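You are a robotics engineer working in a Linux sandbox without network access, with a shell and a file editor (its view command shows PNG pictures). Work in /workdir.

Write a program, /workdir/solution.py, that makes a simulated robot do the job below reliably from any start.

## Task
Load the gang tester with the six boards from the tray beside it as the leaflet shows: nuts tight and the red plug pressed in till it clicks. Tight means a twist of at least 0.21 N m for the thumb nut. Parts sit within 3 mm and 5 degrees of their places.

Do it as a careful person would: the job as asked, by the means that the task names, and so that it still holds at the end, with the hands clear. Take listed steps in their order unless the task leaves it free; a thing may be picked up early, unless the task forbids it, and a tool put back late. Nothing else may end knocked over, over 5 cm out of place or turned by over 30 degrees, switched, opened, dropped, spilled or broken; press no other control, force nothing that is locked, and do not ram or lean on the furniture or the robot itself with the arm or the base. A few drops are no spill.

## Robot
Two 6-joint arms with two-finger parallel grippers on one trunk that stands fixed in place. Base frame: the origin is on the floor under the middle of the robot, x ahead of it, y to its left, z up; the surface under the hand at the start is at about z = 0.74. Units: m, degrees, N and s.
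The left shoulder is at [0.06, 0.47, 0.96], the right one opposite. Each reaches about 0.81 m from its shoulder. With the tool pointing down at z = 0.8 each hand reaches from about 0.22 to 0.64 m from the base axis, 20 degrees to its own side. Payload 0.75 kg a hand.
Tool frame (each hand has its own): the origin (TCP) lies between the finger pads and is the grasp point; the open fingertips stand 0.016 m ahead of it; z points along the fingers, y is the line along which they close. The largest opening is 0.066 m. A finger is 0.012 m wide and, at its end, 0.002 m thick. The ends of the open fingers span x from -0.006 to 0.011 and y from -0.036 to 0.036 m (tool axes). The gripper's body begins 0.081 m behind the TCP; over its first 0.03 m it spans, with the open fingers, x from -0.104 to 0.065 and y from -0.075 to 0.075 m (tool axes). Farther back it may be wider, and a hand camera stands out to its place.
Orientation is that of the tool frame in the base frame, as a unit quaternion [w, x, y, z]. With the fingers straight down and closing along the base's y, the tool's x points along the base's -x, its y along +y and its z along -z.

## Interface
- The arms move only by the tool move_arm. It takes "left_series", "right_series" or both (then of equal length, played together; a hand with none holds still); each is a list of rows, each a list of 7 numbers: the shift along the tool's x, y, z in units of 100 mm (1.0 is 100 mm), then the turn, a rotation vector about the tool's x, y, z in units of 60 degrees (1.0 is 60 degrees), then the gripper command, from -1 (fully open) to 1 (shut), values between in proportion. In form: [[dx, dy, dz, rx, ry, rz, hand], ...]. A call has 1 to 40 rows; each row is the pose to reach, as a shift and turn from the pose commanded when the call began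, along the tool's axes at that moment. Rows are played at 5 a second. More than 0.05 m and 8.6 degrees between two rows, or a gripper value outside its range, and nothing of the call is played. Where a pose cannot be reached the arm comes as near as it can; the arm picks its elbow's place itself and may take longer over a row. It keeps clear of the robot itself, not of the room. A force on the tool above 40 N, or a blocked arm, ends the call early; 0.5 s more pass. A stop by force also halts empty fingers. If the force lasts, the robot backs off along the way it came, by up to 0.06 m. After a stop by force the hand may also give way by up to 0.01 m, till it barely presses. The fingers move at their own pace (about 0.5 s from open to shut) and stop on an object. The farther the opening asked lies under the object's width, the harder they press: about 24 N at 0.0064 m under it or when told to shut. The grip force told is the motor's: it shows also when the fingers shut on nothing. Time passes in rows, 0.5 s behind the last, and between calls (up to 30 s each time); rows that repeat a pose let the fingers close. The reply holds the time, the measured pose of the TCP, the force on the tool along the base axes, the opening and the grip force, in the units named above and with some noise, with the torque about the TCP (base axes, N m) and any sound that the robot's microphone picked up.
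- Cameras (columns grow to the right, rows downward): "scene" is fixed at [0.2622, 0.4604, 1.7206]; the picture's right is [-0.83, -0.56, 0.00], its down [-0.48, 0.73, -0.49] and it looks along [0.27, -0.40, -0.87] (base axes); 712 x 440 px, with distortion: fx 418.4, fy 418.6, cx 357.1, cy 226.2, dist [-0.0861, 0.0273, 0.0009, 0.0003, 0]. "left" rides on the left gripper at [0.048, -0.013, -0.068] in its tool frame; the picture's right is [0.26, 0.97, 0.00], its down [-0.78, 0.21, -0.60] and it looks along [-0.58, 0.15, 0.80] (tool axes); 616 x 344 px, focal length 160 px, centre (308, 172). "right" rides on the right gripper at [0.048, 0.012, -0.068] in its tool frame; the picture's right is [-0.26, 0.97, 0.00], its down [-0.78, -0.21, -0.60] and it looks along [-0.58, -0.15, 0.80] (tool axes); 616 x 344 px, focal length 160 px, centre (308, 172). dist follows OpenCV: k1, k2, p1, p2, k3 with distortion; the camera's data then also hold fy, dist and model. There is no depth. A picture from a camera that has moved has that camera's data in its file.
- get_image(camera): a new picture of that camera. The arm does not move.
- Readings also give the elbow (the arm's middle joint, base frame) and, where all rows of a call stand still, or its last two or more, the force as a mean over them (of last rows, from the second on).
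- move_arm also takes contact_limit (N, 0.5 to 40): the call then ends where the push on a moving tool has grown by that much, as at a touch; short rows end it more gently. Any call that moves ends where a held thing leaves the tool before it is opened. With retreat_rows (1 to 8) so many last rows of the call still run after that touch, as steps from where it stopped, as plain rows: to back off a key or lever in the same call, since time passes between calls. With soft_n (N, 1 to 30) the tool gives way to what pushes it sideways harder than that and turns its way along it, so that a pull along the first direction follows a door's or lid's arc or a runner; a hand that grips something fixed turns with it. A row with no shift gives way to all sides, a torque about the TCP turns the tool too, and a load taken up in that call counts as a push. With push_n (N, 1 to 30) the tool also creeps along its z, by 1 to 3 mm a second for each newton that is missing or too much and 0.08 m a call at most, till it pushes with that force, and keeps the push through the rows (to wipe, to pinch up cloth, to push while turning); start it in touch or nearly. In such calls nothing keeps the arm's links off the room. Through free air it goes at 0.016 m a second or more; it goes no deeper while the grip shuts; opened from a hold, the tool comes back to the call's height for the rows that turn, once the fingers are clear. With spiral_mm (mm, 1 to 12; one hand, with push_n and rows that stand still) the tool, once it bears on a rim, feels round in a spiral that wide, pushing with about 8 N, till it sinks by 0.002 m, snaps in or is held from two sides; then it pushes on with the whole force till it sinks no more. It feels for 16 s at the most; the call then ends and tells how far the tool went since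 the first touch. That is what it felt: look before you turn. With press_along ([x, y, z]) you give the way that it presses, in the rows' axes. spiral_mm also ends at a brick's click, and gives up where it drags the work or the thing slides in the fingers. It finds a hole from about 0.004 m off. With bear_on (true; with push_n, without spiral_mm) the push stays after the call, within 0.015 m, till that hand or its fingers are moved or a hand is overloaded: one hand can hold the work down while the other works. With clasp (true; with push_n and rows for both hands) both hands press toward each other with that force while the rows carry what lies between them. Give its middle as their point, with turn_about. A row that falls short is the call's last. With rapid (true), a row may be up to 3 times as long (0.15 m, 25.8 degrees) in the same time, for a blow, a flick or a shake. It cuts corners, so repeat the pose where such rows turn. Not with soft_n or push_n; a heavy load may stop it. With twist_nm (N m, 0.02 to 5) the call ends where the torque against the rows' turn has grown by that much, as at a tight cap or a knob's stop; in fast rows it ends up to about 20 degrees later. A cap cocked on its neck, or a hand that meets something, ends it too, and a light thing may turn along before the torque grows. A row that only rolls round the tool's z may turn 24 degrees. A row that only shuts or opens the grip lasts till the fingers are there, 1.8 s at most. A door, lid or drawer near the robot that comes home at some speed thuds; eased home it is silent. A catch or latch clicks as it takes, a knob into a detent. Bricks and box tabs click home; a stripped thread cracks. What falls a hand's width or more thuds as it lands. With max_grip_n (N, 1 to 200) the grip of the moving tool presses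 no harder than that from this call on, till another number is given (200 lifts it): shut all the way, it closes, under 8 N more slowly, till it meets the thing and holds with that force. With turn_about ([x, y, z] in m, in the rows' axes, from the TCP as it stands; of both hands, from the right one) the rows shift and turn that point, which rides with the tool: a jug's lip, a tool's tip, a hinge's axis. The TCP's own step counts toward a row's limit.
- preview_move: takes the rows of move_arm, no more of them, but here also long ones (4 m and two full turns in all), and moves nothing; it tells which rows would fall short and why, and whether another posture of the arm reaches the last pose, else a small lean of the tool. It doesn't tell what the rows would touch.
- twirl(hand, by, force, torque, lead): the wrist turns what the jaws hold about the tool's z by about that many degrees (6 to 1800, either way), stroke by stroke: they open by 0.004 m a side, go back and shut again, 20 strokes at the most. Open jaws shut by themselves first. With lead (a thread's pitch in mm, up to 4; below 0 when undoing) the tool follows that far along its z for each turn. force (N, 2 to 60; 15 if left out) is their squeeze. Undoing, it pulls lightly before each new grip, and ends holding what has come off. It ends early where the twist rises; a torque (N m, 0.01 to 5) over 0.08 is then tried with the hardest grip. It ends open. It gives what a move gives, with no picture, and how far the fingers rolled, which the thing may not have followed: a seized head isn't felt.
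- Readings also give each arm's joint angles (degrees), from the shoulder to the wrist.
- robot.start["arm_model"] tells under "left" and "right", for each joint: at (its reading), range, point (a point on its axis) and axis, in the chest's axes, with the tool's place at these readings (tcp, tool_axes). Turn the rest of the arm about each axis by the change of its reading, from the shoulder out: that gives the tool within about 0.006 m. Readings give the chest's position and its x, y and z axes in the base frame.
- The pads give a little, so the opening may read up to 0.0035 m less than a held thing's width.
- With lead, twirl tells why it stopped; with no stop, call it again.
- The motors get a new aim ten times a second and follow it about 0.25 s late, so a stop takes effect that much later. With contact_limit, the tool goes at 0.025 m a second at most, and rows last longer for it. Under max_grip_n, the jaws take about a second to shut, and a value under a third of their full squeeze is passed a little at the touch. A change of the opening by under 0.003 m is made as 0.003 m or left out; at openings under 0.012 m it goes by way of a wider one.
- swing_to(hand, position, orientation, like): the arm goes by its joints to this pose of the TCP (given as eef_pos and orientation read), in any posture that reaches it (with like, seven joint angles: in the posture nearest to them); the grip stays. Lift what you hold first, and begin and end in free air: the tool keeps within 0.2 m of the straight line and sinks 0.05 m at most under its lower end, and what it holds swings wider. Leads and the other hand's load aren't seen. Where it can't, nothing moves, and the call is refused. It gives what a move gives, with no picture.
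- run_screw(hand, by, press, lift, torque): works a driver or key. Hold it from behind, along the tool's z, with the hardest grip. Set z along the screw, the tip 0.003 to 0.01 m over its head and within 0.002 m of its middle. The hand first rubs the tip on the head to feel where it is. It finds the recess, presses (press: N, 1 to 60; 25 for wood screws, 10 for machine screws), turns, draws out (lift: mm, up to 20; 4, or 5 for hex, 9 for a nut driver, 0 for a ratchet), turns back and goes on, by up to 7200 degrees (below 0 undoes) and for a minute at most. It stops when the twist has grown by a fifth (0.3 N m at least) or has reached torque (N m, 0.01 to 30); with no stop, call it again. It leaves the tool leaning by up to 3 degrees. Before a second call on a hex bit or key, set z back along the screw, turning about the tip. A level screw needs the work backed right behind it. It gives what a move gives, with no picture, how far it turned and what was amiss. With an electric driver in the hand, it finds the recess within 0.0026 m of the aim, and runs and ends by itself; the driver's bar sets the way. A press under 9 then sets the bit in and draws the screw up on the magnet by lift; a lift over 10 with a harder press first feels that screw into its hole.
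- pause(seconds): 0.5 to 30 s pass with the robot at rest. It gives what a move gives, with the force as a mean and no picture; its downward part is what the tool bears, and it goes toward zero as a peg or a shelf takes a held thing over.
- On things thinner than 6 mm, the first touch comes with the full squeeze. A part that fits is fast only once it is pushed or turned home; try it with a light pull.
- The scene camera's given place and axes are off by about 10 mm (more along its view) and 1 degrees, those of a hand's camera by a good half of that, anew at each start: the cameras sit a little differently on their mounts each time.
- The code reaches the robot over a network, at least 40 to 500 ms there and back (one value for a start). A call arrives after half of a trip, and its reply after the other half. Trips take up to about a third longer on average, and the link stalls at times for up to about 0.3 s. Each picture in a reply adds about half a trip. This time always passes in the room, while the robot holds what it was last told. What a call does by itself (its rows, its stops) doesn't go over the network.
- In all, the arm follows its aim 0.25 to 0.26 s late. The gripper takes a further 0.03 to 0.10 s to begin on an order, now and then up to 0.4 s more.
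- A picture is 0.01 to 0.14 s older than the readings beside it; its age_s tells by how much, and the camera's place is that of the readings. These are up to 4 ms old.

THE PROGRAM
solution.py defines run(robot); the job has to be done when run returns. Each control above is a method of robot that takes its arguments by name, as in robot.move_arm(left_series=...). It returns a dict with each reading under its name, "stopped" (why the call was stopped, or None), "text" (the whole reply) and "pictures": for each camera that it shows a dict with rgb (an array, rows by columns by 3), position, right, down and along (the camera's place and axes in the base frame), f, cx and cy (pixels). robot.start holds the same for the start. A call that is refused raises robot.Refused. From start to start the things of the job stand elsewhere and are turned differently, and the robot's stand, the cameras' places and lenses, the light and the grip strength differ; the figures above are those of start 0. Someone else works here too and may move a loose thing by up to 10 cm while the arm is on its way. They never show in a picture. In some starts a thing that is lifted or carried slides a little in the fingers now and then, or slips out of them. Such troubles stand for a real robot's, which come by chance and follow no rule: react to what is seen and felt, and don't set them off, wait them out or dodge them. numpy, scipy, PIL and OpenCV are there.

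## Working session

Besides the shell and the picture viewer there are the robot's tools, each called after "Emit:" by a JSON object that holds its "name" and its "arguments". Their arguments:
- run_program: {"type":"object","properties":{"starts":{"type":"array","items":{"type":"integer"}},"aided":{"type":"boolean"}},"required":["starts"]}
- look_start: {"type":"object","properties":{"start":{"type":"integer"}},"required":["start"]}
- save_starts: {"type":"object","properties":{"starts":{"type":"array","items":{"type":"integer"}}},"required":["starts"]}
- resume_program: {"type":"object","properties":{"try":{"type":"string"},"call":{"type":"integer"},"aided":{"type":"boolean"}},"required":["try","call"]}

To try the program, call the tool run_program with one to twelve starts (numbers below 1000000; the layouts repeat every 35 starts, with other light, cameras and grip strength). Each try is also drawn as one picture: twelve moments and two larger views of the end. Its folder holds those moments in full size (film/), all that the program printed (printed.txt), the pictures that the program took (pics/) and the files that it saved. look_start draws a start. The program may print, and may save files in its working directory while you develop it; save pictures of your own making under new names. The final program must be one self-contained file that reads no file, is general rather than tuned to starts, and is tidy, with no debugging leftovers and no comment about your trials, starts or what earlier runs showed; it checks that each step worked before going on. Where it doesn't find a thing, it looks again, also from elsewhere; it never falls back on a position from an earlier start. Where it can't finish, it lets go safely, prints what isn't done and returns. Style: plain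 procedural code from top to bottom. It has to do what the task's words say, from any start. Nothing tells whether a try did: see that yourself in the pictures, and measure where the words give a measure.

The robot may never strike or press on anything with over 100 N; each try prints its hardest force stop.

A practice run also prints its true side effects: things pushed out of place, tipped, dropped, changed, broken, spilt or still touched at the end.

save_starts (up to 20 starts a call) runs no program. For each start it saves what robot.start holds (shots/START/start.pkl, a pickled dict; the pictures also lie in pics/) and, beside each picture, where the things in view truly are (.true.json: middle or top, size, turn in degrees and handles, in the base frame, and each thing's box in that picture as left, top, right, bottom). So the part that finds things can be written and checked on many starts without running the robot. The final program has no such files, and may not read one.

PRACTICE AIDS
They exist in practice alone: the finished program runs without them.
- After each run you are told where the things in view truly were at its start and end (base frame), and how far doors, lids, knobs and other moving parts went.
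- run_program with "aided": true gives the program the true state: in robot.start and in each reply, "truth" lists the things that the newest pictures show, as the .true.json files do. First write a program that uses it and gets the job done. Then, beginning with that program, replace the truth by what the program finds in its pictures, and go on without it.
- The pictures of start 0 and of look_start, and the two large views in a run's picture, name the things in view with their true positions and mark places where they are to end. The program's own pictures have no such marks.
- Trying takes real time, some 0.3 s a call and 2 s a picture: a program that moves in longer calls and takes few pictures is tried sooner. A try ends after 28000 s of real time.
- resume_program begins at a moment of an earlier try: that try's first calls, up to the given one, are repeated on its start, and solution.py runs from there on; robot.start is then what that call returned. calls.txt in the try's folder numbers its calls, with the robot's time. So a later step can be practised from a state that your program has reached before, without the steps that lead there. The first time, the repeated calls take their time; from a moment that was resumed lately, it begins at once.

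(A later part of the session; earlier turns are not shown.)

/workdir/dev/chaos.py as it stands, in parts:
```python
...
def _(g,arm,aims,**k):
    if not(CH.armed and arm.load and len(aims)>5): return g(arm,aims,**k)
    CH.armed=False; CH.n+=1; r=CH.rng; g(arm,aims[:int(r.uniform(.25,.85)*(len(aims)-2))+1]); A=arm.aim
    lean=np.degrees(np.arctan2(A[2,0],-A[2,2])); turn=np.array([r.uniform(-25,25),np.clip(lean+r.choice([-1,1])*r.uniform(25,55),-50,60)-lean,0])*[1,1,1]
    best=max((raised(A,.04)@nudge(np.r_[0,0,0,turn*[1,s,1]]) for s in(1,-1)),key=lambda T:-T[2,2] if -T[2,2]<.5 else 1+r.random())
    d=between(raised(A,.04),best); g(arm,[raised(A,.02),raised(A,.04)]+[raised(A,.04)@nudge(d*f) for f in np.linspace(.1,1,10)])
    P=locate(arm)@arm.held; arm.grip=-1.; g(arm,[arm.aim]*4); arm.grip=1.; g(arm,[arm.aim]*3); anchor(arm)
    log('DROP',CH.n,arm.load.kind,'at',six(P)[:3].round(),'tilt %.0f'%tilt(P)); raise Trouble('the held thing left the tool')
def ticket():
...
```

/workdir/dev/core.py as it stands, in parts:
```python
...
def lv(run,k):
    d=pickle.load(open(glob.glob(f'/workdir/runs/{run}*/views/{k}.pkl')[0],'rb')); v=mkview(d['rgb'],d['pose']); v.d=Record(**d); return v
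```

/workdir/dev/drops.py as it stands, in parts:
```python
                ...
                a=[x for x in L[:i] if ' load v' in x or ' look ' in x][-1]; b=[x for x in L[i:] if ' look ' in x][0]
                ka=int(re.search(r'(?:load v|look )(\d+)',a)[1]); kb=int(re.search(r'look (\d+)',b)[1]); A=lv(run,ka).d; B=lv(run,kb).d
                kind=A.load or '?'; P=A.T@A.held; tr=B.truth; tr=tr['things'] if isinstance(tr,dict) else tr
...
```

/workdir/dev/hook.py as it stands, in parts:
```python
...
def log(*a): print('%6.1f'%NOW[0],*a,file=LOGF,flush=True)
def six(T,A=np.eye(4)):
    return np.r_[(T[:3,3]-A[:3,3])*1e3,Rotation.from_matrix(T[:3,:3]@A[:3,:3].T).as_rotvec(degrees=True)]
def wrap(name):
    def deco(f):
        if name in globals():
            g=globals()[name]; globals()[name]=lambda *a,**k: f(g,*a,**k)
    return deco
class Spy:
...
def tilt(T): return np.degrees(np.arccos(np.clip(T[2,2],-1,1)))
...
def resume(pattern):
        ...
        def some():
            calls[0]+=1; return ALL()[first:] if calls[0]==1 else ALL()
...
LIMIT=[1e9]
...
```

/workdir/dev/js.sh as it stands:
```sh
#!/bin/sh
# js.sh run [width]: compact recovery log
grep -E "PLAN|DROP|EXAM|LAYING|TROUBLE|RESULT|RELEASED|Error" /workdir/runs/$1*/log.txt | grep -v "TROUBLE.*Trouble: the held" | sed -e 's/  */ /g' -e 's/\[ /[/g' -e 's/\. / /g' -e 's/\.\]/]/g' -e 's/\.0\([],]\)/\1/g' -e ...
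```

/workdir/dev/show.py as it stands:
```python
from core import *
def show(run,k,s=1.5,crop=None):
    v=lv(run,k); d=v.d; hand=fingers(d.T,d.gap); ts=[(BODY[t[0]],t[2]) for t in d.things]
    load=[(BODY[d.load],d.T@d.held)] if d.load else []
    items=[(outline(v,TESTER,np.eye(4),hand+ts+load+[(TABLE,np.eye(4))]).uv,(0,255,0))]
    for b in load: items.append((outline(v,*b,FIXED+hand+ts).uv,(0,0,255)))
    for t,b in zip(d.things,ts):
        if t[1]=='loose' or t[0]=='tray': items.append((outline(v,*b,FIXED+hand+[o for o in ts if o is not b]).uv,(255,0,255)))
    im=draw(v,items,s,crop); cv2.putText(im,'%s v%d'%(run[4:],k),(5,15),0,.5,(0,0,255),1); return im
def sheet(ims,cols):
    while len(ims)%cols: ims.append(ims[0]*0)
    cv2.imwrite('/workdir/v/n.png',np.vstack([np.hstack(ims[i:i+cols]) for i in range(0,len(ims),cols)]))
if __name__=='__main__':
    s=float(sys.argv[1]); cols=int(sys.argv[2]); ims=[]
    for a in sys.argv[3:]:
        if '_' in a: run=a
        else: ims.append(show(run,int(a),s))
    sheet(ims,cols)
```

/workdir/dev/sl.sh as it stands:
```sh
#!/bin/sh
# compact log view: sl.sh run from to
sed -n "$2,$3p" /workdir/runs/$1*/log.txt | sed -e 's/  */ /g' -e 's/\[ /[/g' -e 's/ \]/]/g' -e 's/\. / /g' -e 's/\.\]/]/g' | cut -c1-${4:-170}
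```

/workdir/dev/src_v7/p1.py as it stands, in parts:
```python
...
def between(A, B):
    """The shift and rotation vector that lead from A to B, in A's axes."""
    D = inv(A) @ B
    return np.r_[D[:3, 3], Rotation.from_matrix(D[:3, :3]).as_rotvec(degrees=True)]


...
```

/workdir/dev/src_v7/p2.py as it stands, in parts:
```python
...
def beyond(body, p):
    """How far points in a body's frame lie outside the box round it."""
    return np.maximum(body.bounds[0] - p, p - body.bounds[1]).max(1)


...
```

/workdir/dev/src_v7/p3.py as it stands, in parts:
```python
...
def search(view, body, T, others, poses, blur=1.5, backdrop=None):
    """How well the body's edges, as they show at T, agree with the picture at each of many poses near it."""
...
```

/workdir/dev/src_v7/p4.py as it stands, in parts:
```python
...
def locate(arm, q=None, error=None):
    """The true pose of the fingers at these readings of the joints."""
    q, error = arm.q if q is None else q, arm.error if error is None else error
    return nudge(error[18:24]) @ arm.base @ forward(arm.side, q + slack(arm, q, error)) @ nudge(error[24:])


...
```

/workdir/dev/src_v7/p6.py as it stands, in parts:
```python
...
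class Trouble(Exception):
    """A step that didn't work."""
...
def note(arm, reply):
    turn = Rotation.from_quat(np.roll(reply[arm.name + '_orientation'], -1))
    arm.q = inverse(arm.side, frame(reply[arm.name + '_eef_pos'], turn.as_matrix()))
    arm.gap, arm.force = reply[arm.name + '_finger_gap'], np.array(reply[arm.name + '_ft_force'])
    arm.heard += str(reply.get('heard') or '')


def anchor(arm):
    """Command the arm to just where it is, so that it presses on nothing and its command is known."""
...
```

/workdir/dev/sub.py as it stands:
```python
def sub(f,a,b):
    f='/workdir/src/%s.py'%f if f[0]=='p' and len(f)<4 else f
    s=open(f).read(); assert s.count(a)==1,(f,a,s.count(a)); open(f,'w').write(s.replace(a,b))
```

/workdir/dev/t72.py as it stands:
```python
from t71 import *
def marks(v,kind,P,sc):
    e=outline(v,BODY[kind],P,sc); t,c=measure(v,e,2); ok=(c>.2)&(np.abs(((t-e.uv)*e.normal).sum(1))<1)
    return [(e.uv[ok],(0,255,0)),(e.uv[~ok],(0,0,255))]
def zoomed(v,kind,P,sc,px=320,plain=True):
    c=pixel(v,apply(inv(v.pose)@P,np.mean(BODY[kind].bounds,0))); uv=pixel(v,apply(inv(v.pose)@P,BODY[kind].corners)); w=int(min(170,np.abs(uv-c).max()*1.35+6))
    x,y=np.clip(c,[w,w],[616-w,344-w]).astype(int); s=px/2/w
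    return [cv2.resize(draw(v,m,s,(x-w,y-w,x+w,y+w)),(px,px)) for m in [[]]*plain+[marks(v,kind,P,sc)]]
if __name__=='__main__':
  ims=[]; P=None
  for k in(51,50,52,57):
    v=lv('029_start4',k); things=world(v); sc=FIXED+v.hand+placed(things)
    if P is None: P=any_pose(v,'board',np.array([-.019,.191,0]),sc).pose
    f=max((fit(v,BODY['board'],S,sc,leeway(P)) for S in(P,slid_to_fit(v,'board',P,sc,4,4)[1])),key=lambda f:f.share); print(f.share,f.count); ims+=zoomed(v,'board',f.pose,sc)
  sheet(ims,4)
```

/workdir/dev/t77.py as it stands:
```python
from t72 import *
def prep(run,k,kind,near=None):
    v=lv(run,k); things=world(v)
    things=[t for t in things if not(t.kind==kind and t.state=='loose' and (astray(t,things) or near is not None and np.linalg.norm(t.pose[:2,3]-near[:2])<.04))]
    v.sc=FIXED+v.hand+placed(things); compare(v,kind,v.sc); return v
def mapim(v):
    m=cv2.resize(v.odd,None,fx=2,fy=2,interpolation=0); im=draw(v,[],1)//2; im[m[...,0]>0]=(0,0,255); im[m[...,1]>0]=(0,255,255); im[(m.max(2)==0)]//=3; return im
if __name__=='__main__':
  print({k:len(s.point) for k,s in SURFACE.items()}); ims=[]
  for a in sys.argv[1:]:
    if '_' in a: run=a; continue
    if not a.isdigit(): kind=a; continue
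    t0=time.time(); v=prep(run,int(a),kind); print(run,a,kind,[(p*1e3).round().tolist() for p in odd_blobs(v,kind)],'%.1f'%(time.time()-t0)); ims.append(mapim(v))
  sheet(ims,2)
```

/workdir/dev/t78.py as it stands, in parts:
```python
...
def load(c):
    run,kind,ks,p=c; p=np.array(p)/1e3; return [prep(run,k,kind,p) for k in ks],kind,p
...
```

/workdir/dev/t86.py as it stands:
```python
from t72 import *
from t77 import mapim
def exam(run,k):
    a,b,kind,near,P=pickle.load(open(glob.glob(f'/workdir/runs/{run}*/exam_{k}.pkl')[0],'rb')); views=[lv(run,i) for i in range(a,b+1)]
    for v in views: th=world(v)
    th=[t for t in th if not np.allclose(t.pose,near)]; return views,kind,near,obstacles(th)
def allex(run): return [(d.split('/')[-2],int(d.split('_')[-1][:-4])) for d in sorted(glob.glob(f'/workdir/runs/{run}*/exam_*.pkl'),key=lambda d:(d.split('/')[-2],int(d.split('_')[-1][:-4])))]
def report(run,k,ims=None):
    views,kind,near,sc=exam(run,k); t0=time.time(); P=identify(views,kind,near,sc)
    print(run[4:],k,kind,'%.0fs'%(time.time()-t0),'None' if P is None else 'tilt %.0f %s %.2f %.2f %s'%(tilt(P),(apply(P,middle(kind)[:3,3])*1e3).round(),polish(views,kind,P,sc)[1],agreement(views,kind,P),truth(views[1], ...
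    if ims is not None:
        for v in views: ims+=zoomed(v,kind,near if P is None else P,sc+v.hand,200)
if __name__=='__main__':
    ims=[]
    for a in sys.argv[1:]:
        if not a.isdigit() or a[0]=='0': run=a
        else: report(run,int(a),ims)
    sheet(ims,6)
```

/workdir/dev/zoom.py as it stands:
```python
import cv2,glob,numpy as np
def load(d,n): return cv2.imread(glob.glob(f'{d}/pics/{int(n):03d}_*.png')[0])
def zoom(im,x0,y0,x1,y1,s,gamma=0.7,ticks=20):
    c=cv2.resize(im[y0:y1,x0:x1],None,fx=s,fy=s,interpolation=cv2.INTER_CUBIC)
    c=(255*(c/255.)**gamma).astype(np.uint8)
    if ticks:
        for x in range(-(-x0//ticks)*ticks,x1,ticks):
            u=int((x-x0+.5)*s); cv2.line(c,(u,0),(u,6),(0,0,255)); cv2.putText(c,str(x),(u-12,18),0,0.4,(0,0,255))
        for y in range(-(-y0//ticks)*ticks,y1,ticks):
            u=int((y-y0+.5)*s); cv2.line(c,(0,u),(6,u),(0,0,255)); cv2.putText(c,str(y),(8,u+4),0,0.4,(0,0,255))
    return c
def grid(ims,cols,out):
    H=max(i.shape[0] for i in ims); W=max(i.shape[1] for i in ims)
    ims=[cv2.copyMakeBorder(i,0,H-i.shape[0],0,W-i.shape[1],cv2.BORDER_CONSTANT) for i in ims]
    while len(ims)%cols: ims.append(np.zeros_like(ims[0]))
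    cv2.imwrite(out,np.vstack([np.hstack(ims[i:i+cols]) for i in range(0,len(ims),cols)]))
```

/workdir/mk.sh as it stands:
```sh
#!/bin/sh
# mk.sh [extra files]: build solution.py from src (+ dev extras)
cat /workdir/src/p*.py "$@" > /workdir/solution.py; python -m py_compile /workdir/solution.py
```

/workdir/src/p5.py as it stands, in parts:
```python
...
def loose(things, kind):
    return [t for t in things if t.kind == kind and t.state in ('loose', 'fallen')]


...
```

```bash
cd /workdir; for s in 18 19 20 21; do echo "== $s"; dev/js.sh 034_start$s 125; done
```

```text
== 18
0 RESULT todo [nut 7]
51 PLAN nut r c2.7 p42 flip from [51 -411 -1 65] to [0 82 96 60]
113 DROP 1 nut at [40 4 170] tilt 8
172 EXAM v11 nut [92 -43 50] apart [24 21 45] array[85. -45. 61] tilt 178 0.64 0.30 TRUE [82.5 -47.2 60 ] y54 t50
172 PLAN nut RIGHT r c23.3 from [85 -45 68] tilt 178 hand 41 camup 0.7 w28
183 ! a nut is not where it was
253 EXAM v19 nut [-161 199 37] apart [62 67 81] None TRUE far
285 EXAM v23 nut [94 -45 49] apart [22 34 22] array[81. -47. 63] tilt 177 0.63 0.24 TRUE [82.5 -47.2 60 ] y54 t50
285 PLAN nut RIGHT r c23.4 from [81 -46 71] tilt 177 hand 36 camup 0.6 w28
308 LAYING [-210 30 12] tilt 72 hand 59
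321 ! stopped in row 9 right hand: the force on the tool passed its limit at 43 N the readings are from after the stop; the c
322 LAYING [-210 30 16] tilt 96 hand 55
364 EXAM v36 nut [-214 61 1] apart [45 47 45] array[-214. 61. 8] tilt 2 0.96 0.21 TRUE [-214.5 61.8 7 ] y-55 t0
364 PLAN nut l c1.7 p-24 from [-214 61 1 23] to [0 82 96 120]
399 DROP 2 nut at [-152 61 162] tilt 51
423 EXAM v43 nut [-152 85 2] apart [48 69 51] array[-152. 82. 13] tilt 91 0.82 0.45 TRUE [-152.5 81.8 14 ] y-160 t90
423 PLAN nut DRAG l c0.0 from [-149 75 13] by [-43 25 0]
445 RESULT drag
468 EXAM v49 nut [-193 100 12] apart [47 60 87] array[-167. 55. 7] tilt 2 0.92 0.46 TRUE [-166.5 54.8 7 ] y116 t0
468 PLAN nut r c2.0 p27 flip from [-167 55 -0 -16] to [0 0 96 20]
500 DROP 3 nut at [-38 22 194] tilt 3
545 EXAM v59 nut [-39 -377 3] apart [51 69 92] None TRUE far
567 EXAM v62 nut [-86 -197 1] apart [61 68 54] array[-94. -168. 60] tilt 90 0.86 0.19 TRUE [-94.5 -168.2 60 ] y-132 t90
567 PLAN nut RIGHT r c7.1 from [-99 -163 60] tilt 90 hand 49 camup 0.7 w28
588 LAYING [-210 30 0] tilt 0 hand 43
601 RELEASED nut 0.88/179 [-0.1 1.6 -0.1 0.1 0.3 0.4] up -0.0 TRUE [-210.5 31.8 7 ] y167 t0
621 EXAM v72 nut [-210 32 0] apart [44 47 45] array[-210. 32. 8] tilt 2 0.97 0.21 TRUE [-210.5 31.8 7 ] y167 t0
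621 PLAN nut r c1.2 p-12 from [-210 31 1 108] to [0 -82 96 -120]
647 DROP 4 nut at [-128 12 173] tilt 40
669 EXAM v79 nut [-20 -212 5] apart [47 53 45] None TRUE far
763 EXAM v91 nut [13 576 1] apart [57 62 97] None TRUE far
776 PLAN nut r c2.1 p27 flip from [59 -489 -1 23] to [0 0 96 20]
819 DROP 5 nut at [79 -199 168] tilt 35
841 EXAM v99 nut [177 -261 -1] apart [51 66 54] array[180. -263. 7] tilt 179 0.76 0.73 TRUE far
868 EXAM v102 nut [-39 -152 47] apart [62 69 102] None TRUE far
901 EXAM v106 nut [177 -260 -0] apart [52 51 54] None TRUE far
944 EXAM v111 nut [176 -260 -0] apart [52 65 54] None TRUE far
974 EXAM v114 nut [-164 205 36] apart [61 69 80] None TRUE far
999 EXAM v117 nut [-71 208 35] apart [61 69 81] None TRUE far
1032 EXAM v121 nut [176 -261 -0] apart [52 54 54] None TRUE far
1070 EXAM v125 nut [176 -262 -0] apart [53 64 55] None TRUE far
1121 PLAN nut r c1.7 p-12 from [107 -409 -1 124] to [0 -82 96 -120]
1156 DROP 6 nut at [81 -247 185] tilt 19
1179 EXAM v137 nut [177 -261 -0] apart [50 51 51] None TRUE far
1201 EXAM v140 nut [25 -250 2] apart [65 69 81] array[20. -247. 8] tilt 0 0.84 0.55 TRUE far
1215 EXAM v143 nut [97 21 48] apart [0 0 0] None TRUE far
1247 EXAM v147 nut [177 -260 -1] apart [51 52 54] None TRUE far
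1288 EXAM v151 nut [-51 199 36] apart [61 65 104] None TRUE far
== 19
0 RESULT todo [plug 7]
52 PLAN plug r c0.9 p0 from [-57 -492 -0 -5] to [-60 -149 46 0]
107 DROP 1 plug at [5 -329 137] tilt 53
149 EXAM v8 plug [-85 -342 -0] apart [59 62 96] array[-84. -346. 17] tilt 89 0.80 0.96
149 PLAN plug RIGHT r c5.9 from [-69 -354 17] tilt 89 hand 47 camup 0.7 w21
173 LAYING [-210 30 0] tilt 0 hand 42
191 RELEASED plug 0.74/168 [0.3 1 0.5 -0.2 0.1 1.6] up 0.6 
217 EXAM v18 plug [-210 31 0] apart [47 56 88] array[-210. 31. 18] tilt 2 0.82 0.92
217 PLAN plug r c0.9 p0 from [-210 32 1 -1] to [-60 -149 46 0]
248 DROP 2 plug at [-181 5 134] tilt 12
268 EXAM v25 plug [-333 -116 -9] apart [58 63 52] None
307 EXAM v30 plug [-342 -108 1] apart [32 60 33] None
361 EXAM v36 plug [-349 -120 -0] apart [20 46 33] None
408 PLAN plug None
487 PLAN plug None
487 RESULT juggle plug 2 stuck
== 20
0 RESULT todo [board 7]
57 PLAN board l c2.5 p6 flip from [-14 307 38 13] to [-210 30 4 0]
117 DROP 1 board at [-173 61 145] tilt 20
141 EXAM v7 board [-179 57 4] apart [46 48 82] array[-179. 57. 5] tilt 1 0.82 0.74 TRUE [-179.5 56.8 5 ] y-82 t0
141 PLAN board l c3.3 p-6 from [-179 57 3 8] to [-210 30 4 90]
180 DROP 2 board at [-187 47 130] tilt 51
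210 EXAM v14 board [-173 79 5] apart [47 50 45] array[-176. 80. 5] tilt 176 0.61 0.79 TRUE [-176.5 79.8 5 ] y-105 t174
210 PLAN board RIGHT l c24.0 from [-176 80 6] tilt 176 hand 47 camup -0.7 w56
230 LAYING [-210 -50 40] tilt 72 hand 57
247 PLAN board l c2.5 p-9 from [-212 -25 3 96] to [-66 82 56 180]
279 DROP 3 board at [-130 19 156] tilt 51
318 EXAM v28 board [-190 43 7] apart [47 49 93] array[-192. 48. 5] tilt 176 0.59 0.80 TRUE [-192.5 46.8 5 ] y163 t174
318 PLAN board RIGHT r c22.5 from [-192 48 7] tilt 176 hand 46 camup 0.7 w56
350 LAYING [-210 -50 39] tilt 68 hand 71
383 PLAN board r c3.5 p30 flip from [-208 -64 2 95] to [66 -82 56 0]
428 DROP 4 board at [29 -62 209] tilt 60
464 EXAM v42 board [246 589 4] apart [17 33 31] None TRUE far
494 EXAM v45 board [172 591 3] apart [53 53 79] None TRUE far
516 EXAM v48 board [51 27 54] apart [17 16 0] array[42. 22. 62] tilt 9 0.87 0.57 TRUE [41.5 20.8 62 ] y143 t9
516 PLAN board RIGHT r c7.3 from [42 22 61] tilt 9 hand 41 camup 0.6 w56
557 LAYING [-210 30 3] tilt 0 hand 43
570 RELEASED board 0.89/482 [2.9 2.6 0.1 -0.4 0 -0.1] up 0.3 TRUE [-207.5 32.8 5 ] y-180 t0
570 PLAN board r c2.3 p-3 from [-207 33 3 -90] to [-66 -82 56 180]
603 DROP 5 board at [-98 -45 163] tilt 30
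628 EXAM v62 board [-156 -45 6] apart [48 53 43] array[-154. -49. 29] tilt 38 0.92 0.71 TRUE [-154.5 -49.2 30 ] y90 t38
628 PLAN board r c1.2 p0 from [-153 -49 28 -170] to [-66 -82 56 180]
662 DROP 6 board at [-95 -74 168] tilt 13
689 EXAM v69 board [-69 -78 59] apart [58 67 120] array[-85. -79. 63] tilt 7 0.86 0.53 TRUE [-85.5 -80.2 63 ] y98 t7
689 PLAN board r c2.6 p-3 from [-85 -79 61 -171] to [-210 -50 4 -90]
726 DROP 7 board at [-158 -60 148] tilt 22
729 PLAN board DRAG r c2.4 from [-165 -136 3] by [-49 49 0]
760 RESULT drag
760 PLAN board l c3.2 p-21 from [-206 -69 2 85] to [-66 82 56 180]
760 RESULT juggle board 7 ok
== 21
0 RESULT todo [head 7]
52 PLAN head r c1.5 p0 from [-201 -210 2 12] to [-210 30 0 30]
110 DROP 1 head at [-173 -71 81] tilt 33
140 EXAM v7 head [-172 -88 -4] apart [46 49 60] array[-181. -87. 11] tilt 180 0.81 0.95 TRUE [-181.5 -87.2 11 ] y-154 t180
140 PLAN head RIGHT r c21.8 from [-182 -87 23] tilt 180 hand 48 camup 0.7 w44
162 LAYING [-210 30 24] tilt 72 hand 61
216 EXAM v18 head [-210 48 -2] apart [43 55 51] array[-208. 48. 25] tilt 89 0.79 0.84 TRUE [-208.5 48.8 25 ] y180 t90
216 PLAN head RIGHT l c10.4 from [-208 37 25] tilt 89 hand 26 camup 0.4 w44
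248 LAYING [-210 -50 3] tilt 8 hand 56
287 EXAM v27 head [-196 -85 -5] apart [40 57 45] array[-209. -55. 12] tilt 0 0.84 0.88 TRUE [-209.5 -55.2 11 ] y2 t0
287 PLAN head r c2.1 p-27 from [-64 -354 -0 0] to [-33 0 58 180]
329 DROP 2 head at [-30 -280 159] tilt 54
399 EXAM v38 head [-52 -360 0] apart [58 65 98] array[-51. -359. 12] tilt 179 0.76 0.79 TRUE [-50.5 -359.2 11 ] y120 t180
399 PLAN head RIGHT r c22.2 from [-51 -359 24] tilt 179 hand 48 camup 0.7 w50
422 LAYING [-250 110 20] tilt 68 hand 64
474 EXAM v48 head [-88 -267 -1] apart [61 66 81] array[-88. -267. 12] tilt 1 0.54 0.77 TRUE [-88.5 -266.2 11 ] y-115 t0
509 EXAM v52 head [-278 129 -2] apart [50 55 65] array[-258. 131. 22] tilt 91 0.88 0.53 TRUE [-259.5 130.8 22 ] y-17 t90
509 PLAN head RIGHT l c14.9 from [-252 121 22] tilt 91 hand 4 camup -0.1 w50
530 LAYING [-210 110 13] tilt 36 hand 52
564 EXAM v61 head [-202 119 0] apart [50 53 64] array[-202. 120. 12] tilt 0 0.88 0.92 TRUE [-202.5 118.8 11 ] y-122 t0
564 PLAN head r c2.6 p42 flip from [11 -324 -0 -4] to [33 0 58 0]
581 ! no room to take a head
612 EXAM v66 head [16 -318 -6] apart [58 64 75] array[15. -318. 6] tilt 1 0.83 0.87 TRUE [12.5 -322.2 11 ] y-94 t0
612 PLAN head r c1.9 p-27 from [-209 -55 0 92] to [-33 0 58 180]
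643 DROP 3 head at [-46 3 161] tilt 30
671 EXAM v73 head [-53 49 45] apart [52 61 80] array[-58. 37. 75] tilt 85 0.88 0.60 TRUE [-58.5 36.8 75 ] y123 t85
671 PLAN head RIGHT r c5.1 from [-48 44 74] tilt 85 hand 47 camup 0.7 w44
704 LAYING [-210 30 -0] tilt 0 hand 39
720 RELEASED head 0.91/562 [0.9 4 1.2 0.4 -1 -1 ] up 1.8 TRUE [-210.5 32.8 11 ] y-91 t0
745 EXAM v83 head [-209 34 1] apart [49 55 89] array[-210. 34. 12] tilt 1 0.84 0.88 TRUE [-210.5 32.8 11 ] y-91 t0
745 PLAN head r c1.7 p0 flip from [-210 34 1 -1] to [-250 -50 0 -120]
779 DROP 4 head at [-235 8 84] tilt 48
805 EXAM v90 head [-187 81 -5] apart [45 51 60] array[-193. 84. 21] tilt 134 0.70 0.61 TRUE [-192.5 83.8 21 ] y125 t135
805 PLAN head RIGHT l c21.9 from [-188 77 29] tilt 134 hand 15 camup -0.3 w50
836 LAYING [-250 30 21] tilt 72 hand 48
873 EXAM v99 head [-253 4 -2] apart [45 45 44] array[-251. 9. 23] tilt 89 0.93 0.76 TRUE [-250.5 8.8 22 ] y174 t90
873 PLAN head RIGHT r c5.5 from [-251 21 23] tilt 89 hand 47 camup 0.7 w50
902 LAYING [-210 30 -0] tilt 0 hand 42
918 RELEASED head 0.53/404 [0.1 1.6 -0.9 -0.4 -0.1 1.6] up -0.7 TRUE [-210.5 30.8 11 ] y-89 t0
918 ! a head does not show where it was let go
945 EXAM v109 head [-185 159 -4] apart [36 37 1] None TRUE [-200.5 132.8 11 ] y-111 t0
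1001 EXAM v114 head [-210 30 -0] apart [46 54 82] array[-210. 31. 12] tilt 0 0.87 0.87 TRUE [-210.5 30.8 11 ] y-89 t0
1001 PLAN head r c1.7 p0 flip from [-88 -267 1 -25] to [-250 -50 0 -120]
1043 DROP 5 head at [-142 -159 129] tilt 30
1075 EXAM v121 head [-174 -291 -1] apart [58 67 99] array[-175. -290. 10] tilt 1 0.82 0.61 TRUE [-174.5 -291.2 11 ] y88 t0
1106 EXAM v124 head [13 -322 -0] apart [60 65 76] array[12. -320. 9] tilt 1 0.81 0.11 TRUE [12.5 -322.2 11 ] y-94 t0
1106 PLAN head r c2.1 p21 flip from [-6 -243 -1 5] to [33 -82 58 0]
1143 DROP 6 head at [34 -83 171] tilt 3
1145 PLAN head r c2.4 p21 flip from [-175 -290 -2 178] to [33 -82 58 0]
1173 DROP 7 head at [-108 -239 161] tilt 64
1201 EXAM v134 head [13 -322 -0] apart [61 65 76] None TRUE [12.5 -322.2 11 ] y-94 t0
1233 EXAM v137 head [-148 39 -8] apart [42 46 42] array[-159. 26. 14] tilt 0 0.75 0.88 TRUE [-160.5 25.8 11 ] y-177 t0
1233 PLAN head r c3.4 p18 from [-210 31 1 1] to [33 -82 58 0]
1233 RESULT juggle head 7 ok
```

```bash
cd /workdir/dev && python show.py 1 3 034_start19 22 23 24 28 29 35; n=$(grep -n "DROP 2" ../runs/034_start19/log.txt | cut -d: -f1); ./sl.sh 034_start19 $n $((n+60)) | grep -E "blobs|EXAM|look" | cut -c1-90 | head -40
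```

```text
 250.9 look 22 call 107 True [-0.9 -0.8 -0.3]
 250.9 blobs plug [[-333.0, -116.0, 8.0]]
 257.9 look 23 call 110 True [1.4 0.8 0.3]
 265.1 look 24 call 113 False [0 0 0]
 268.7 look 25 call 116 False [0 0 0]
 268.7 EXAM v25 plug [-333 -116 -9] apart [58, 63, 52] None cpu 4.2
 276.1 look 26 call 120 False [0 0 0]
 276.1 blobs plug []
 280.8 look 27 call 123 True [-0.3 0.6 -0.3]
 291.9 look 28 call 126 True [-0.1 -0.8 -0.1]
 299.8 look 29 call 129 False [0 0 0]
 307.4 look 30 call 132 False [0 0 0]
 307.4 EXAM v30 plug [-342 -108 1] apart [32, 60, 33] None cpu 5.0
 307.4 blobs plug []
 317.7 look 31 call 135 True [-0.6 -0.1 -0.4]
 317.7 blobs plug []
 326.7 look 32 call 138 True [-0.3 -0.4 -0.8]
 326.7 blobs plug []
 332.8 look 33 call 141 True [-0.3 0.2 -0.1]
 346.4 look 34 call 144 False [0 0 0]
 353.7 look 35 call 147 False [0 0 0]
 361.4 look 36 call 150 False [0 0 0]
 361.4 EXAM v36 plug [-349 -120 -0] apart [20, 46, 33] None cpu 5.3
 361.4 blobs plug []
 379.4 look 37 call 155 True [0.6 0.2 -0.7]
 379.4 blobs plug []
 385.5 look 38 call 158 True [-0.8 0.1 -0.1]
 385.5 blobs plug []
 393.7 look 39 call 161 True [0 -0.5 0.7]
```

View /workdir/v/n.png

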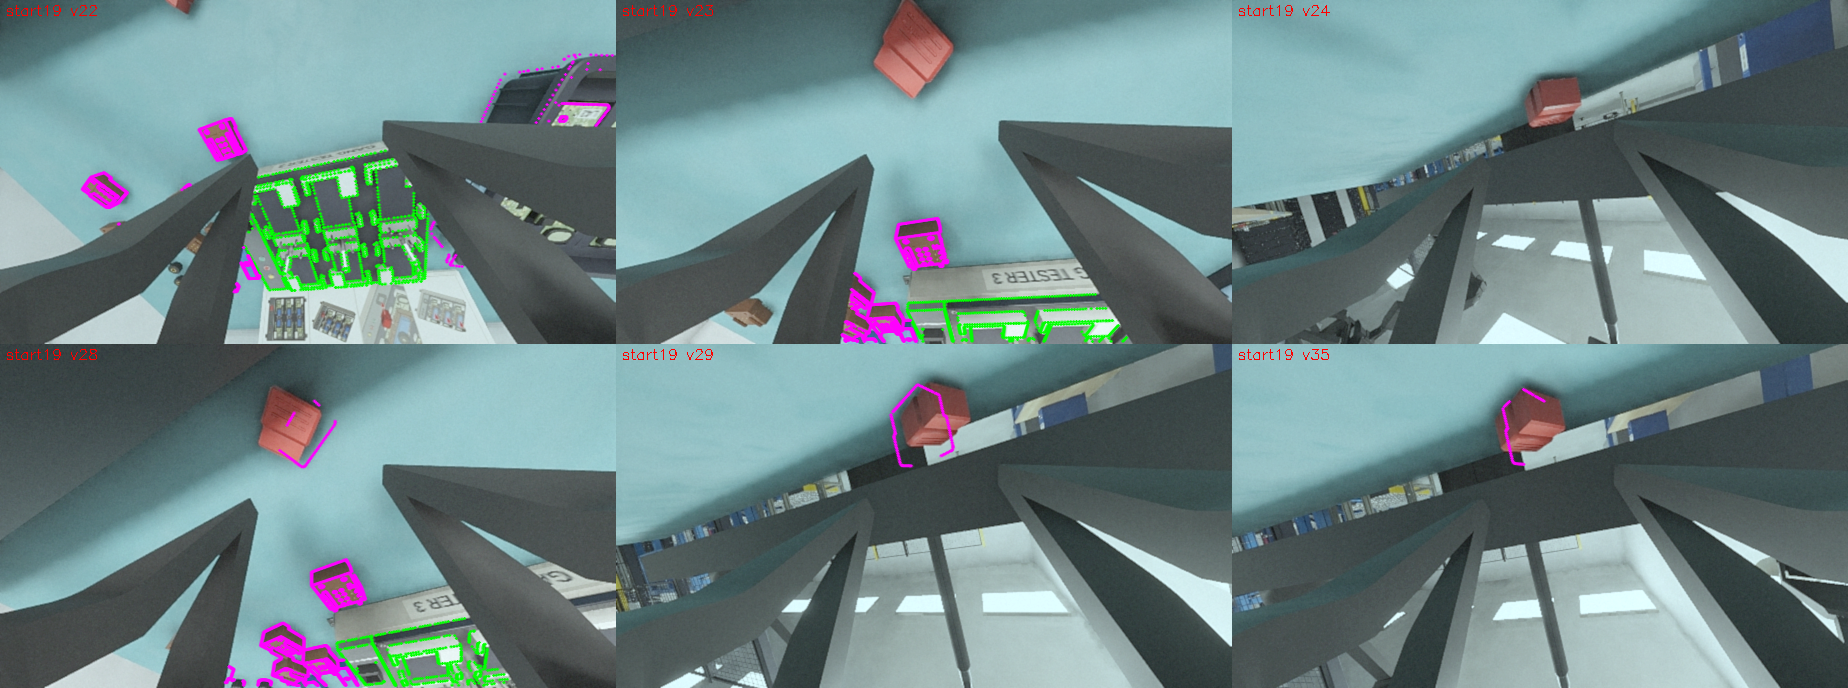

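```bash
cd /workdir/dev && n=$(grep -n "285.* PLAN nut RIGHT" ../runs/034_start18/log.txt | cut -d: -f1); ./sl.sh 034_start18 $n $((n+30)) 200; python t86.py 034_start18 11 99 106 79
```

```text
 285.4 PLAN nut RIGHT r c23.4 from [81 -46 71] tilt 177 hand 36 camup 0.6 w28 call 109 cpu 0.8
 297.4 travel r [71 -50 111] err [0.8 -0.3 2.1 0.3 -0 0] q [38 56 47 -17 43 -155] cpu 0.3
 297.4 look 24 call 112 True [0.4 -0 0.4]
 297.4 update board6 head6 bar3 nut3 plug2 new [] gone [] cpu 2.0
 297.4 follow v24 True [3.2 -1 0 -0 -0 4.6] 0.10
 301.9 slide r by [2 -0.6 -27.5] err [-0.7 0.4 0.3 -0.1 -0 -0] F [-2.5 -2.4 2.3]
 301.9 look 25 call 114 True [-0.1 0.1 -0]
 301.9 follow v25 True [0 0 0 0 0 0] 0.15
 304.1 slide r by [0.7 -0.5 -15.3] err [-0.4 0.8 1.5 -0.1 -0.2 0.2] F [1.3 1.5 3.4]
 306.3 fingers 0 ->27.9 moved [0.8 -0.4 0.8] F [-5.7 -5.5 0.6]
 308.0 load v26 + 0.61/56 slip [0 1 -10.5] off [84.7 -130.4 3.1 -134.9 -114.4 20.3] up 6.4 Fz -5 TRUE [82.5 -49.2 89] y52 t50
 308.0 LAYING [-210 30 12] tilt 72 hand 59 cpu 0.5
 315.8 travel r [-210 25 60] err [-2.2 -1.4 -1.7 -0.1 -0 -0.1] q [46 40 106 110 38 -142] cpu 0.3
 315.8 load v27 - 0.43/51 slip [0 0 0] off [-2.2 -1.4 34.7 -0.1 0 -0.1] up 34.7 Fz 3 TRUE [-212.5 37.8 49] y-57 t48
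 317.4 slide r by [2.2 1.4 -18.2] err [-2.6 -1.2 -1.3 -0.1 0.1 0.1] F [-3.9 -4.8 2.7]
 317.4 load v28 - 0.62/50 slip [-7.6 -5.7 20.7] off [-3 -9 20.7 -20.9 0.2 0.1] up 21.3 Fz 3 TRUE [-212.5 37.8 30] y-56 t48
 320.2 TEXT move_arm | right joints allow a turn about the tool's z of: [320.0, -20.0] stops so far: 1, the hardest at 43 N stopped in row 9 (right hand): the force on the tool passed its limit at 43 
 321.0 TROUBLE <run_path>.Trouble: stopped in row 9 (right hand): the force on the tool passed its limit at 43 N (the readings are from after the stop); the commanded pose is now the measured one
 322.3 LAYING [-210 30 16] tilt 96 hand 55 cpu 0.9
 325.8 travel r [-209 34 58] err [-1.5 -0.6 -0.9 -0.1 0.3 0.2] q [47 41 103 104 35 -134] cpu 0.1
 325.8 load v29 - 0.71/28 slip [0 0 0] off [-1.5 -0.6 35.6 -0.1 0.3 0.2] up 35.7 Fz 3 TRUE [-211.5 45.8 47] y-58 t45
 327.5 slide r by [1.5 0.6 -19.1] err [-1.5 -1.3 -1.2 -0.2 0.2 0.2] F [-3.5 -3.4 3.8]
 327.5 load v30 - 0.76/67 slip [-0.3 0.9 4.5] off [-1.5 -0.4 15.5 -4.7 0.2 0.2] up 15.7 Fz 4 TRUE [-211.5 45.8 27] y-58 t45
 329.6 slide r by [1.5 -0 -18.3] err [-0.4 1.5 3.6 0.4 -0.1 -0] F [-4.9 -7.1 9.5]
 331.7 fingers 40 ->39.8 moved [-0.1 0.2 0.2] F [-0.3 0.4 0.5]
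 333.4 SURVEY
 333.4 look 31 call 137 True [-0.7 -0.2 0.2]
 333.4 update board6 head6 bar3 nut2 plug2 new [] gone [] cpu 3.1
 333.4 blobs nut []
 343.1 travel r [-67 -113 262] err [-0.6 -1.3 0.7 -0 0 -0.1] q [42 15 88 -19 43 -158] cpu 0.1
 343.1 look 32 call 140 True [0.2 0 -0.5]
start18 11 nut 5s tilt 179 [ 85. -45.  61.] 0.62 0.32 TRUE off [2. 2. 1.] t50
start18 99 nut 3s tilt 179 [ 180. -263.    7.] 0.76 0.72 TRUE off [1239. -468.  740.] t0
start18 106 nut 4s None
start18 79 nut 3s None
```

View /workdir/v/n.png

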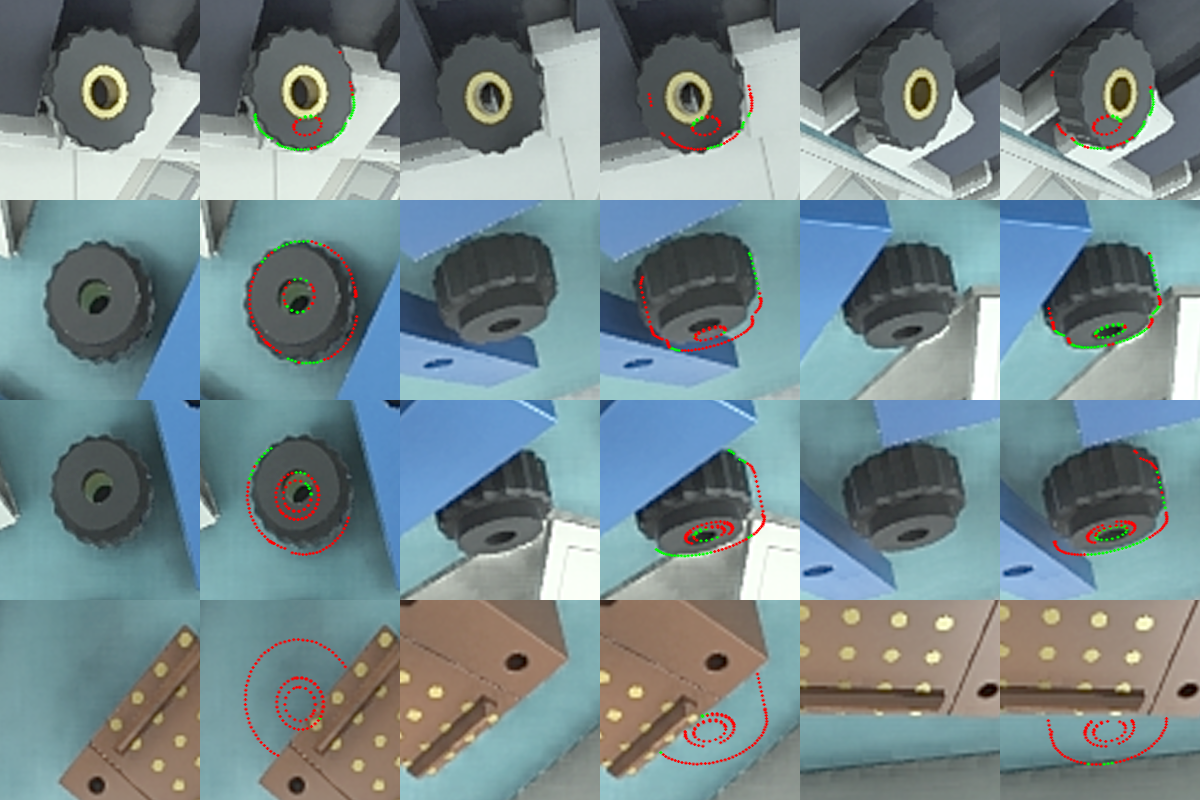

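```bash
cd /workdir/dev && cat > t103.py <<'E'
from core import *
import re
for f in sorted(glob.glob('../runs/0*/log.txt')):
    L=open(f).read().split('\n'); run=f.split('/')[-2]
    for i,l in enumerate(L):
        if 'TEXT' in l and 'left the tool' in l:
            prev=[x for x in L[max(0,i-12):i] if 'PLAN' in x or 'fingers 0' in x or 'travel' in x or 'slide' in x or 'load v' in x]
            plan=[x for x in L[:i] if 'PLAN' in x][-1:]; grab=[x for x in L[:i] if 'fingers 0' in x][-1:]
            nxt=[x for x in L[i:i+8] if re.search(r'look (\d+)',x)]
            pos=''
            if nxt:
                try: pos=(lv(run,int(re.search(r'look (\d+)',nxt[0]).group(1))).d.T[:3,3]*1e3).round()
                except Exception: pass
            print(run,l[:7],'dt %.1f'%(float(l[:7])-float(grab[0][:7])) if grab else '',re.search(r'row \d+',l).group(0),re.sub(' +',' ',plan[0][12:95]) if plan else '','| last',prev[-1].split()[1] if prev else '',pos)
E
python t103.py
```

```text
015_start13  126.6  dt 2.6 row 4 board l c4.3 p39 flip from [-104. 348. 36. -0.] to [66. 82. 56. 0.] call 25 c | last fingers [-119.  345.  104.]
015_start4  163.3  dt 6.7 row 13 board l c2.9 p0 from [ 61. 355. 37. -0.] to [-210. 30. 4. 0.] call 47 cp | last load [-157.   56.  131.]
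015_start9  131.1  dt 7.0 row 11 board l c2.5 p0 from [-129. 361. 36. -24.] to [-210. 30. 4. -90.] call 2 | last load [-206.   34.  127.]
016_start9  110.5  dt 8.6 row 18 board l c2.4 p0 from [-129. 361. 36. -24.] to [-210. 30. 4. -90.] call 2 | last load 
017_start9  150.7  dt 2.4 row 5 board l c3.7 p42 flip from [-211. 29. 3. -90.] to [66. 82. 56. 0.] call 44 c | last fingers [-210.   47.  152.]
025_start0 1064.1  dt 38.8 row 3 nut r c1.6 p-30 from [ 79. -446. 4. 100.] to [ 0. 0. 96. -160.] call 5 | last load [ -7.  -2. 154.]
029_start13  156.1  dt 2.2 row 5 board r c13.3 p45 flip from [-211. 29. 3. 90.] to [66. 0. 56. 0.] call 44  | last fingers [-211.    6.  150.]
029_start13  491.4  dt 7.2 row 15 board l c3.3 p-3 from [-102. 420. 36. -0.] to [-210. 30. 4. 90.] call  | last load [-213.   37.  149.]
029_start13  774.5  dt 2.2 row 5 head r c2.9 p-30 from [-133. -382. 1. 35.] to [-33. 0. 58. 180.] call 318  | last fingers [-131. -382.  150.]
029_start13  886.8  dt 5.7 row 6 head l c3.3 p36 flip from [-211. 112. 0. 60.] to [33. 82. 58. 0.] call 373 c | last load [-169.   84.  153.]
029_start4  445.5  dt 7.1 row 11 board l c3.9 p-3 from [ 63. 427. 37. -0.] to [-210. 30. 4. 90.] call 175  | last load [-73. 141. 152.]
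031_start5  344.8  dt 2.0 row 4 head r c1.6 p21 flip from [-100. -381. 3. 20.] to [ 33. -82. 58. 0.] call 7 | last fingers [-116. -382.  150.]
032_start5  142.1  dt 7.3 row 5 head r c1.8 p21 flip from [ -44. -300. 0. 1.] to [ 33. -82. 58. 0.] call 2 | last load [ -36. -270.  169.]
033_start13  661.6  dt 6.5 row 5 head r c1.7 p-6 from [-165. -218. 1. 15.] to [-210. 30. 0. 90.] call 2 | last load [-159. -129.  150.]
033_start13 1208.9  dt 5.0 row 6 bar r c2.9 p33 flip from [ 132. -353. -0. -1.] to [ 0. -82. 76. 0.] call 55 | last load [ 100. -286.  150.]
033_start4  631.2  dt 6.2 row 6 head r c3.0 p39 flip from [-109. -219. -0. 1.] to [33. 0. 58. 0.] call 273 c | last load [ -88. -173.  176.]
```

```bash
cd /workdir/dev && python - <<'E'
from sub import sub
sub('p5','''        near = [t for t in known if beyond(''','''        near = [t for t in loose(things, kind) if beyond(''')
sub('p5','''            known += near
            things += near
''','''            things += near
''')
sub('p5',"        if near[0].view is not view and merit > 0.4 * near[0].merit:","        if near[0].state == 'loose' and near[0].view is not view and merit > 0.4 * near[0].merit:")
E
sed -n '/^def update(/,/^def update_tray/p' ../src/p5.py
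cat > chaos2.py <<'E'
CH=Record(armed=False,n=0,p=1.0,most=99,route=False,span=(.35,.98),rng=np.random.default_rng(int(time.time()*1e3)%100000+os.getpid()))
@wrap('approach')
def _(g,arm,things,target):
    CH.armed=CH.route and CH.n<CH.most and CH.rng.random()<CH.p; CH.route=False
    try: g(arm,things,target)
    finally: CH.armed=False
@wrap('pick')
def _(g,arm,things,move):
    g(arm,things,move); CH.route=move.target is not None
@wrap('send')
def _(g,arm,aims,**k):
    if not(CH.armed and arm.load and len(aims)>5): return g(arm,aims,**k)
    CH.armed=False; CH.n+=1; n=min(int(CH.rng.uniform(*CH.span)*(len(aims)-2))+1,len(aims)-3); some=aims[:n+3][:40]; n=len(some)-3; gap=arm.gap
    rows=[[*(between(arm.aim,aim)/[.1,.1,.1,60,60,60]).tolist(),1. if i<n else float(np.clip(1-(gap+.008)/.033,-1,1))] for i,aim in enumerate(some)]
    note(arm,arm.robot.move_arm(**{arm.name+'_series':rows})); arm.aim=some[-1]; P=locate(arm)@arm.held; arm.grip=1.; g(arm,[arm.aim]*3); anchor(arm)
    log('DROP',CH.n,arm.load.kind,'at',six(P)[:3].round(),'tilt %.0f'%tilt(P)); raise Trouble('the held thing left the tool')
E
cat > ex17.py <<'E'
resume('033*')
def fasten(arms,things,nut): pass
@wrap('install')
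def _(g,arms,things,kind,seat):
    CH.n=0; CH.most=2; r=g(arms,things,kind,seat); log('RESULT installed',kind); return r
LIMIT[0]=3200
E
grep "STATE 15" ../runs/033*/log.txt; cd .. && ./mk.sh dev/hook.py dev/chaos2.py dev/ex17.py
```

```text
def update(things, view, kind, thorough=False):
    """Bring the upright things of a kind up to date from a picture: refit the known, drop the gone, add the missing.

    A head, a nut or a plug looks much the same when it is overturned, so one picture never makes them sure.
    """
    known, (_, size, least) = [t for t in loose(things, kind) if t.state == 'loose'], LOOKS[kind]
    rest = FIXED + view.hand + placed(t for t in things if t.kind != kind or t.state != 'loose')
    fits = [refit(view, thing, rest + placed(known, thing)) for thing in known]
    for thing, found in zip(known, fits):
        if found.count >= least and found.share < 0.5:
            thing.merit = 0
    taken = [f.pose for f in fits if f.share > 0.8]
    explained = rest + [(BODY[kind], T) for T in taken]
    floors = [ON_TABLE[kind]] + [IN_TRAY] * (kind == 'board') if thorough or lost(things, kind) else []
    for p in [p for floor in floors for p in patches(view, kind, floor, explained)]:
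        if not any(apart(T, frame(p)) < size for T in taken) and depth_in(p[None], TESTER, size) == size:
            fits.append(recognise(view, kind, frame(p), rest + placed(t for t in known if apart(t.pose, frame(p)) > 2 * size)))
            taken += [fits[-1].pose] * int(fits[-1].share > 0.85)
    for found in sorted((f for f in fits if convincing(kind, f)), key=lambda f: -f.share * min(f.count, 2 * least)):
        sight = unit(found.pose[:3, 3] - view.pose[:3, 3])
        near = [t for t in loose(things, kind) if beyond(BODY[kind], apply(inv(t.pose), [found.pose[:3, 3]])) < 0.6 * size
                or np.linalg.norm(np.cross(t.pose[:3, 3] - view.pose[:3, 3], sight)) < size]
        if not near:
            near.append(Record(kind=kind, state='loose', merit=0, view=None, sure=False))
            things += near
        merit = found.share ** 3 * found.count / np.linalg.norm(found.pose[:3, 3] - view.pose[:3, 3])
        if near[0].state == 'loose' and near[0].view is not view and merit > 0.4 * near[0].merit:
            near[0].pose, near[0].merit, near[0].view = found.pose, merit, view
            near[0].sure |= found.share > 0.82 and kind in ('board', 'bar')
    things[:] = [t for t in things if t.merit > 0]
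    if kind == 'board':
        update_tray(things, view)


def update_tray(things, view):
../runs/033_start12/log.txt:1192.5 STATE 15 call 554 cpu 490 real 2026
../runs/033_start13/log.txt:1243.6 STATE 15 call 598 cpu 524 real 2131
../runs/033_start14/log.txt:1408.0 STATE 15 call 639 cpu 497 real 2288
../runs/033_start17/log.txt:1247.1 STATE 15 call 625 cpu 513 real 2136
../runs/033_start4/log.txt:1472.6 STATE 15 call 747 cpu 574 real 2433
../runs/033_start9/log.txt:1291.1 STATE 15 call 603 cpu 480 real 2078
```

```bash
cd /workdir && cat > dev/ex17.py <<'E'
def fasten(arms,things,nut): pass
@wrap('install')
def _(g,arms,things,kind,seat):
    CH.n=0; CH.most=dict(board=0,head=0,bar=1,nut=1,plug=2)[kind]; CH.p=.6 if kind=='bar' else 1; r=g(arms,things,kind,seat); log('RESULT installed',kind); return r
LIMIT[0]=3300
E
./mk.sh dev/hook.py dev/chaos2.py dev/ex17.py
```

```text
(no output)
```

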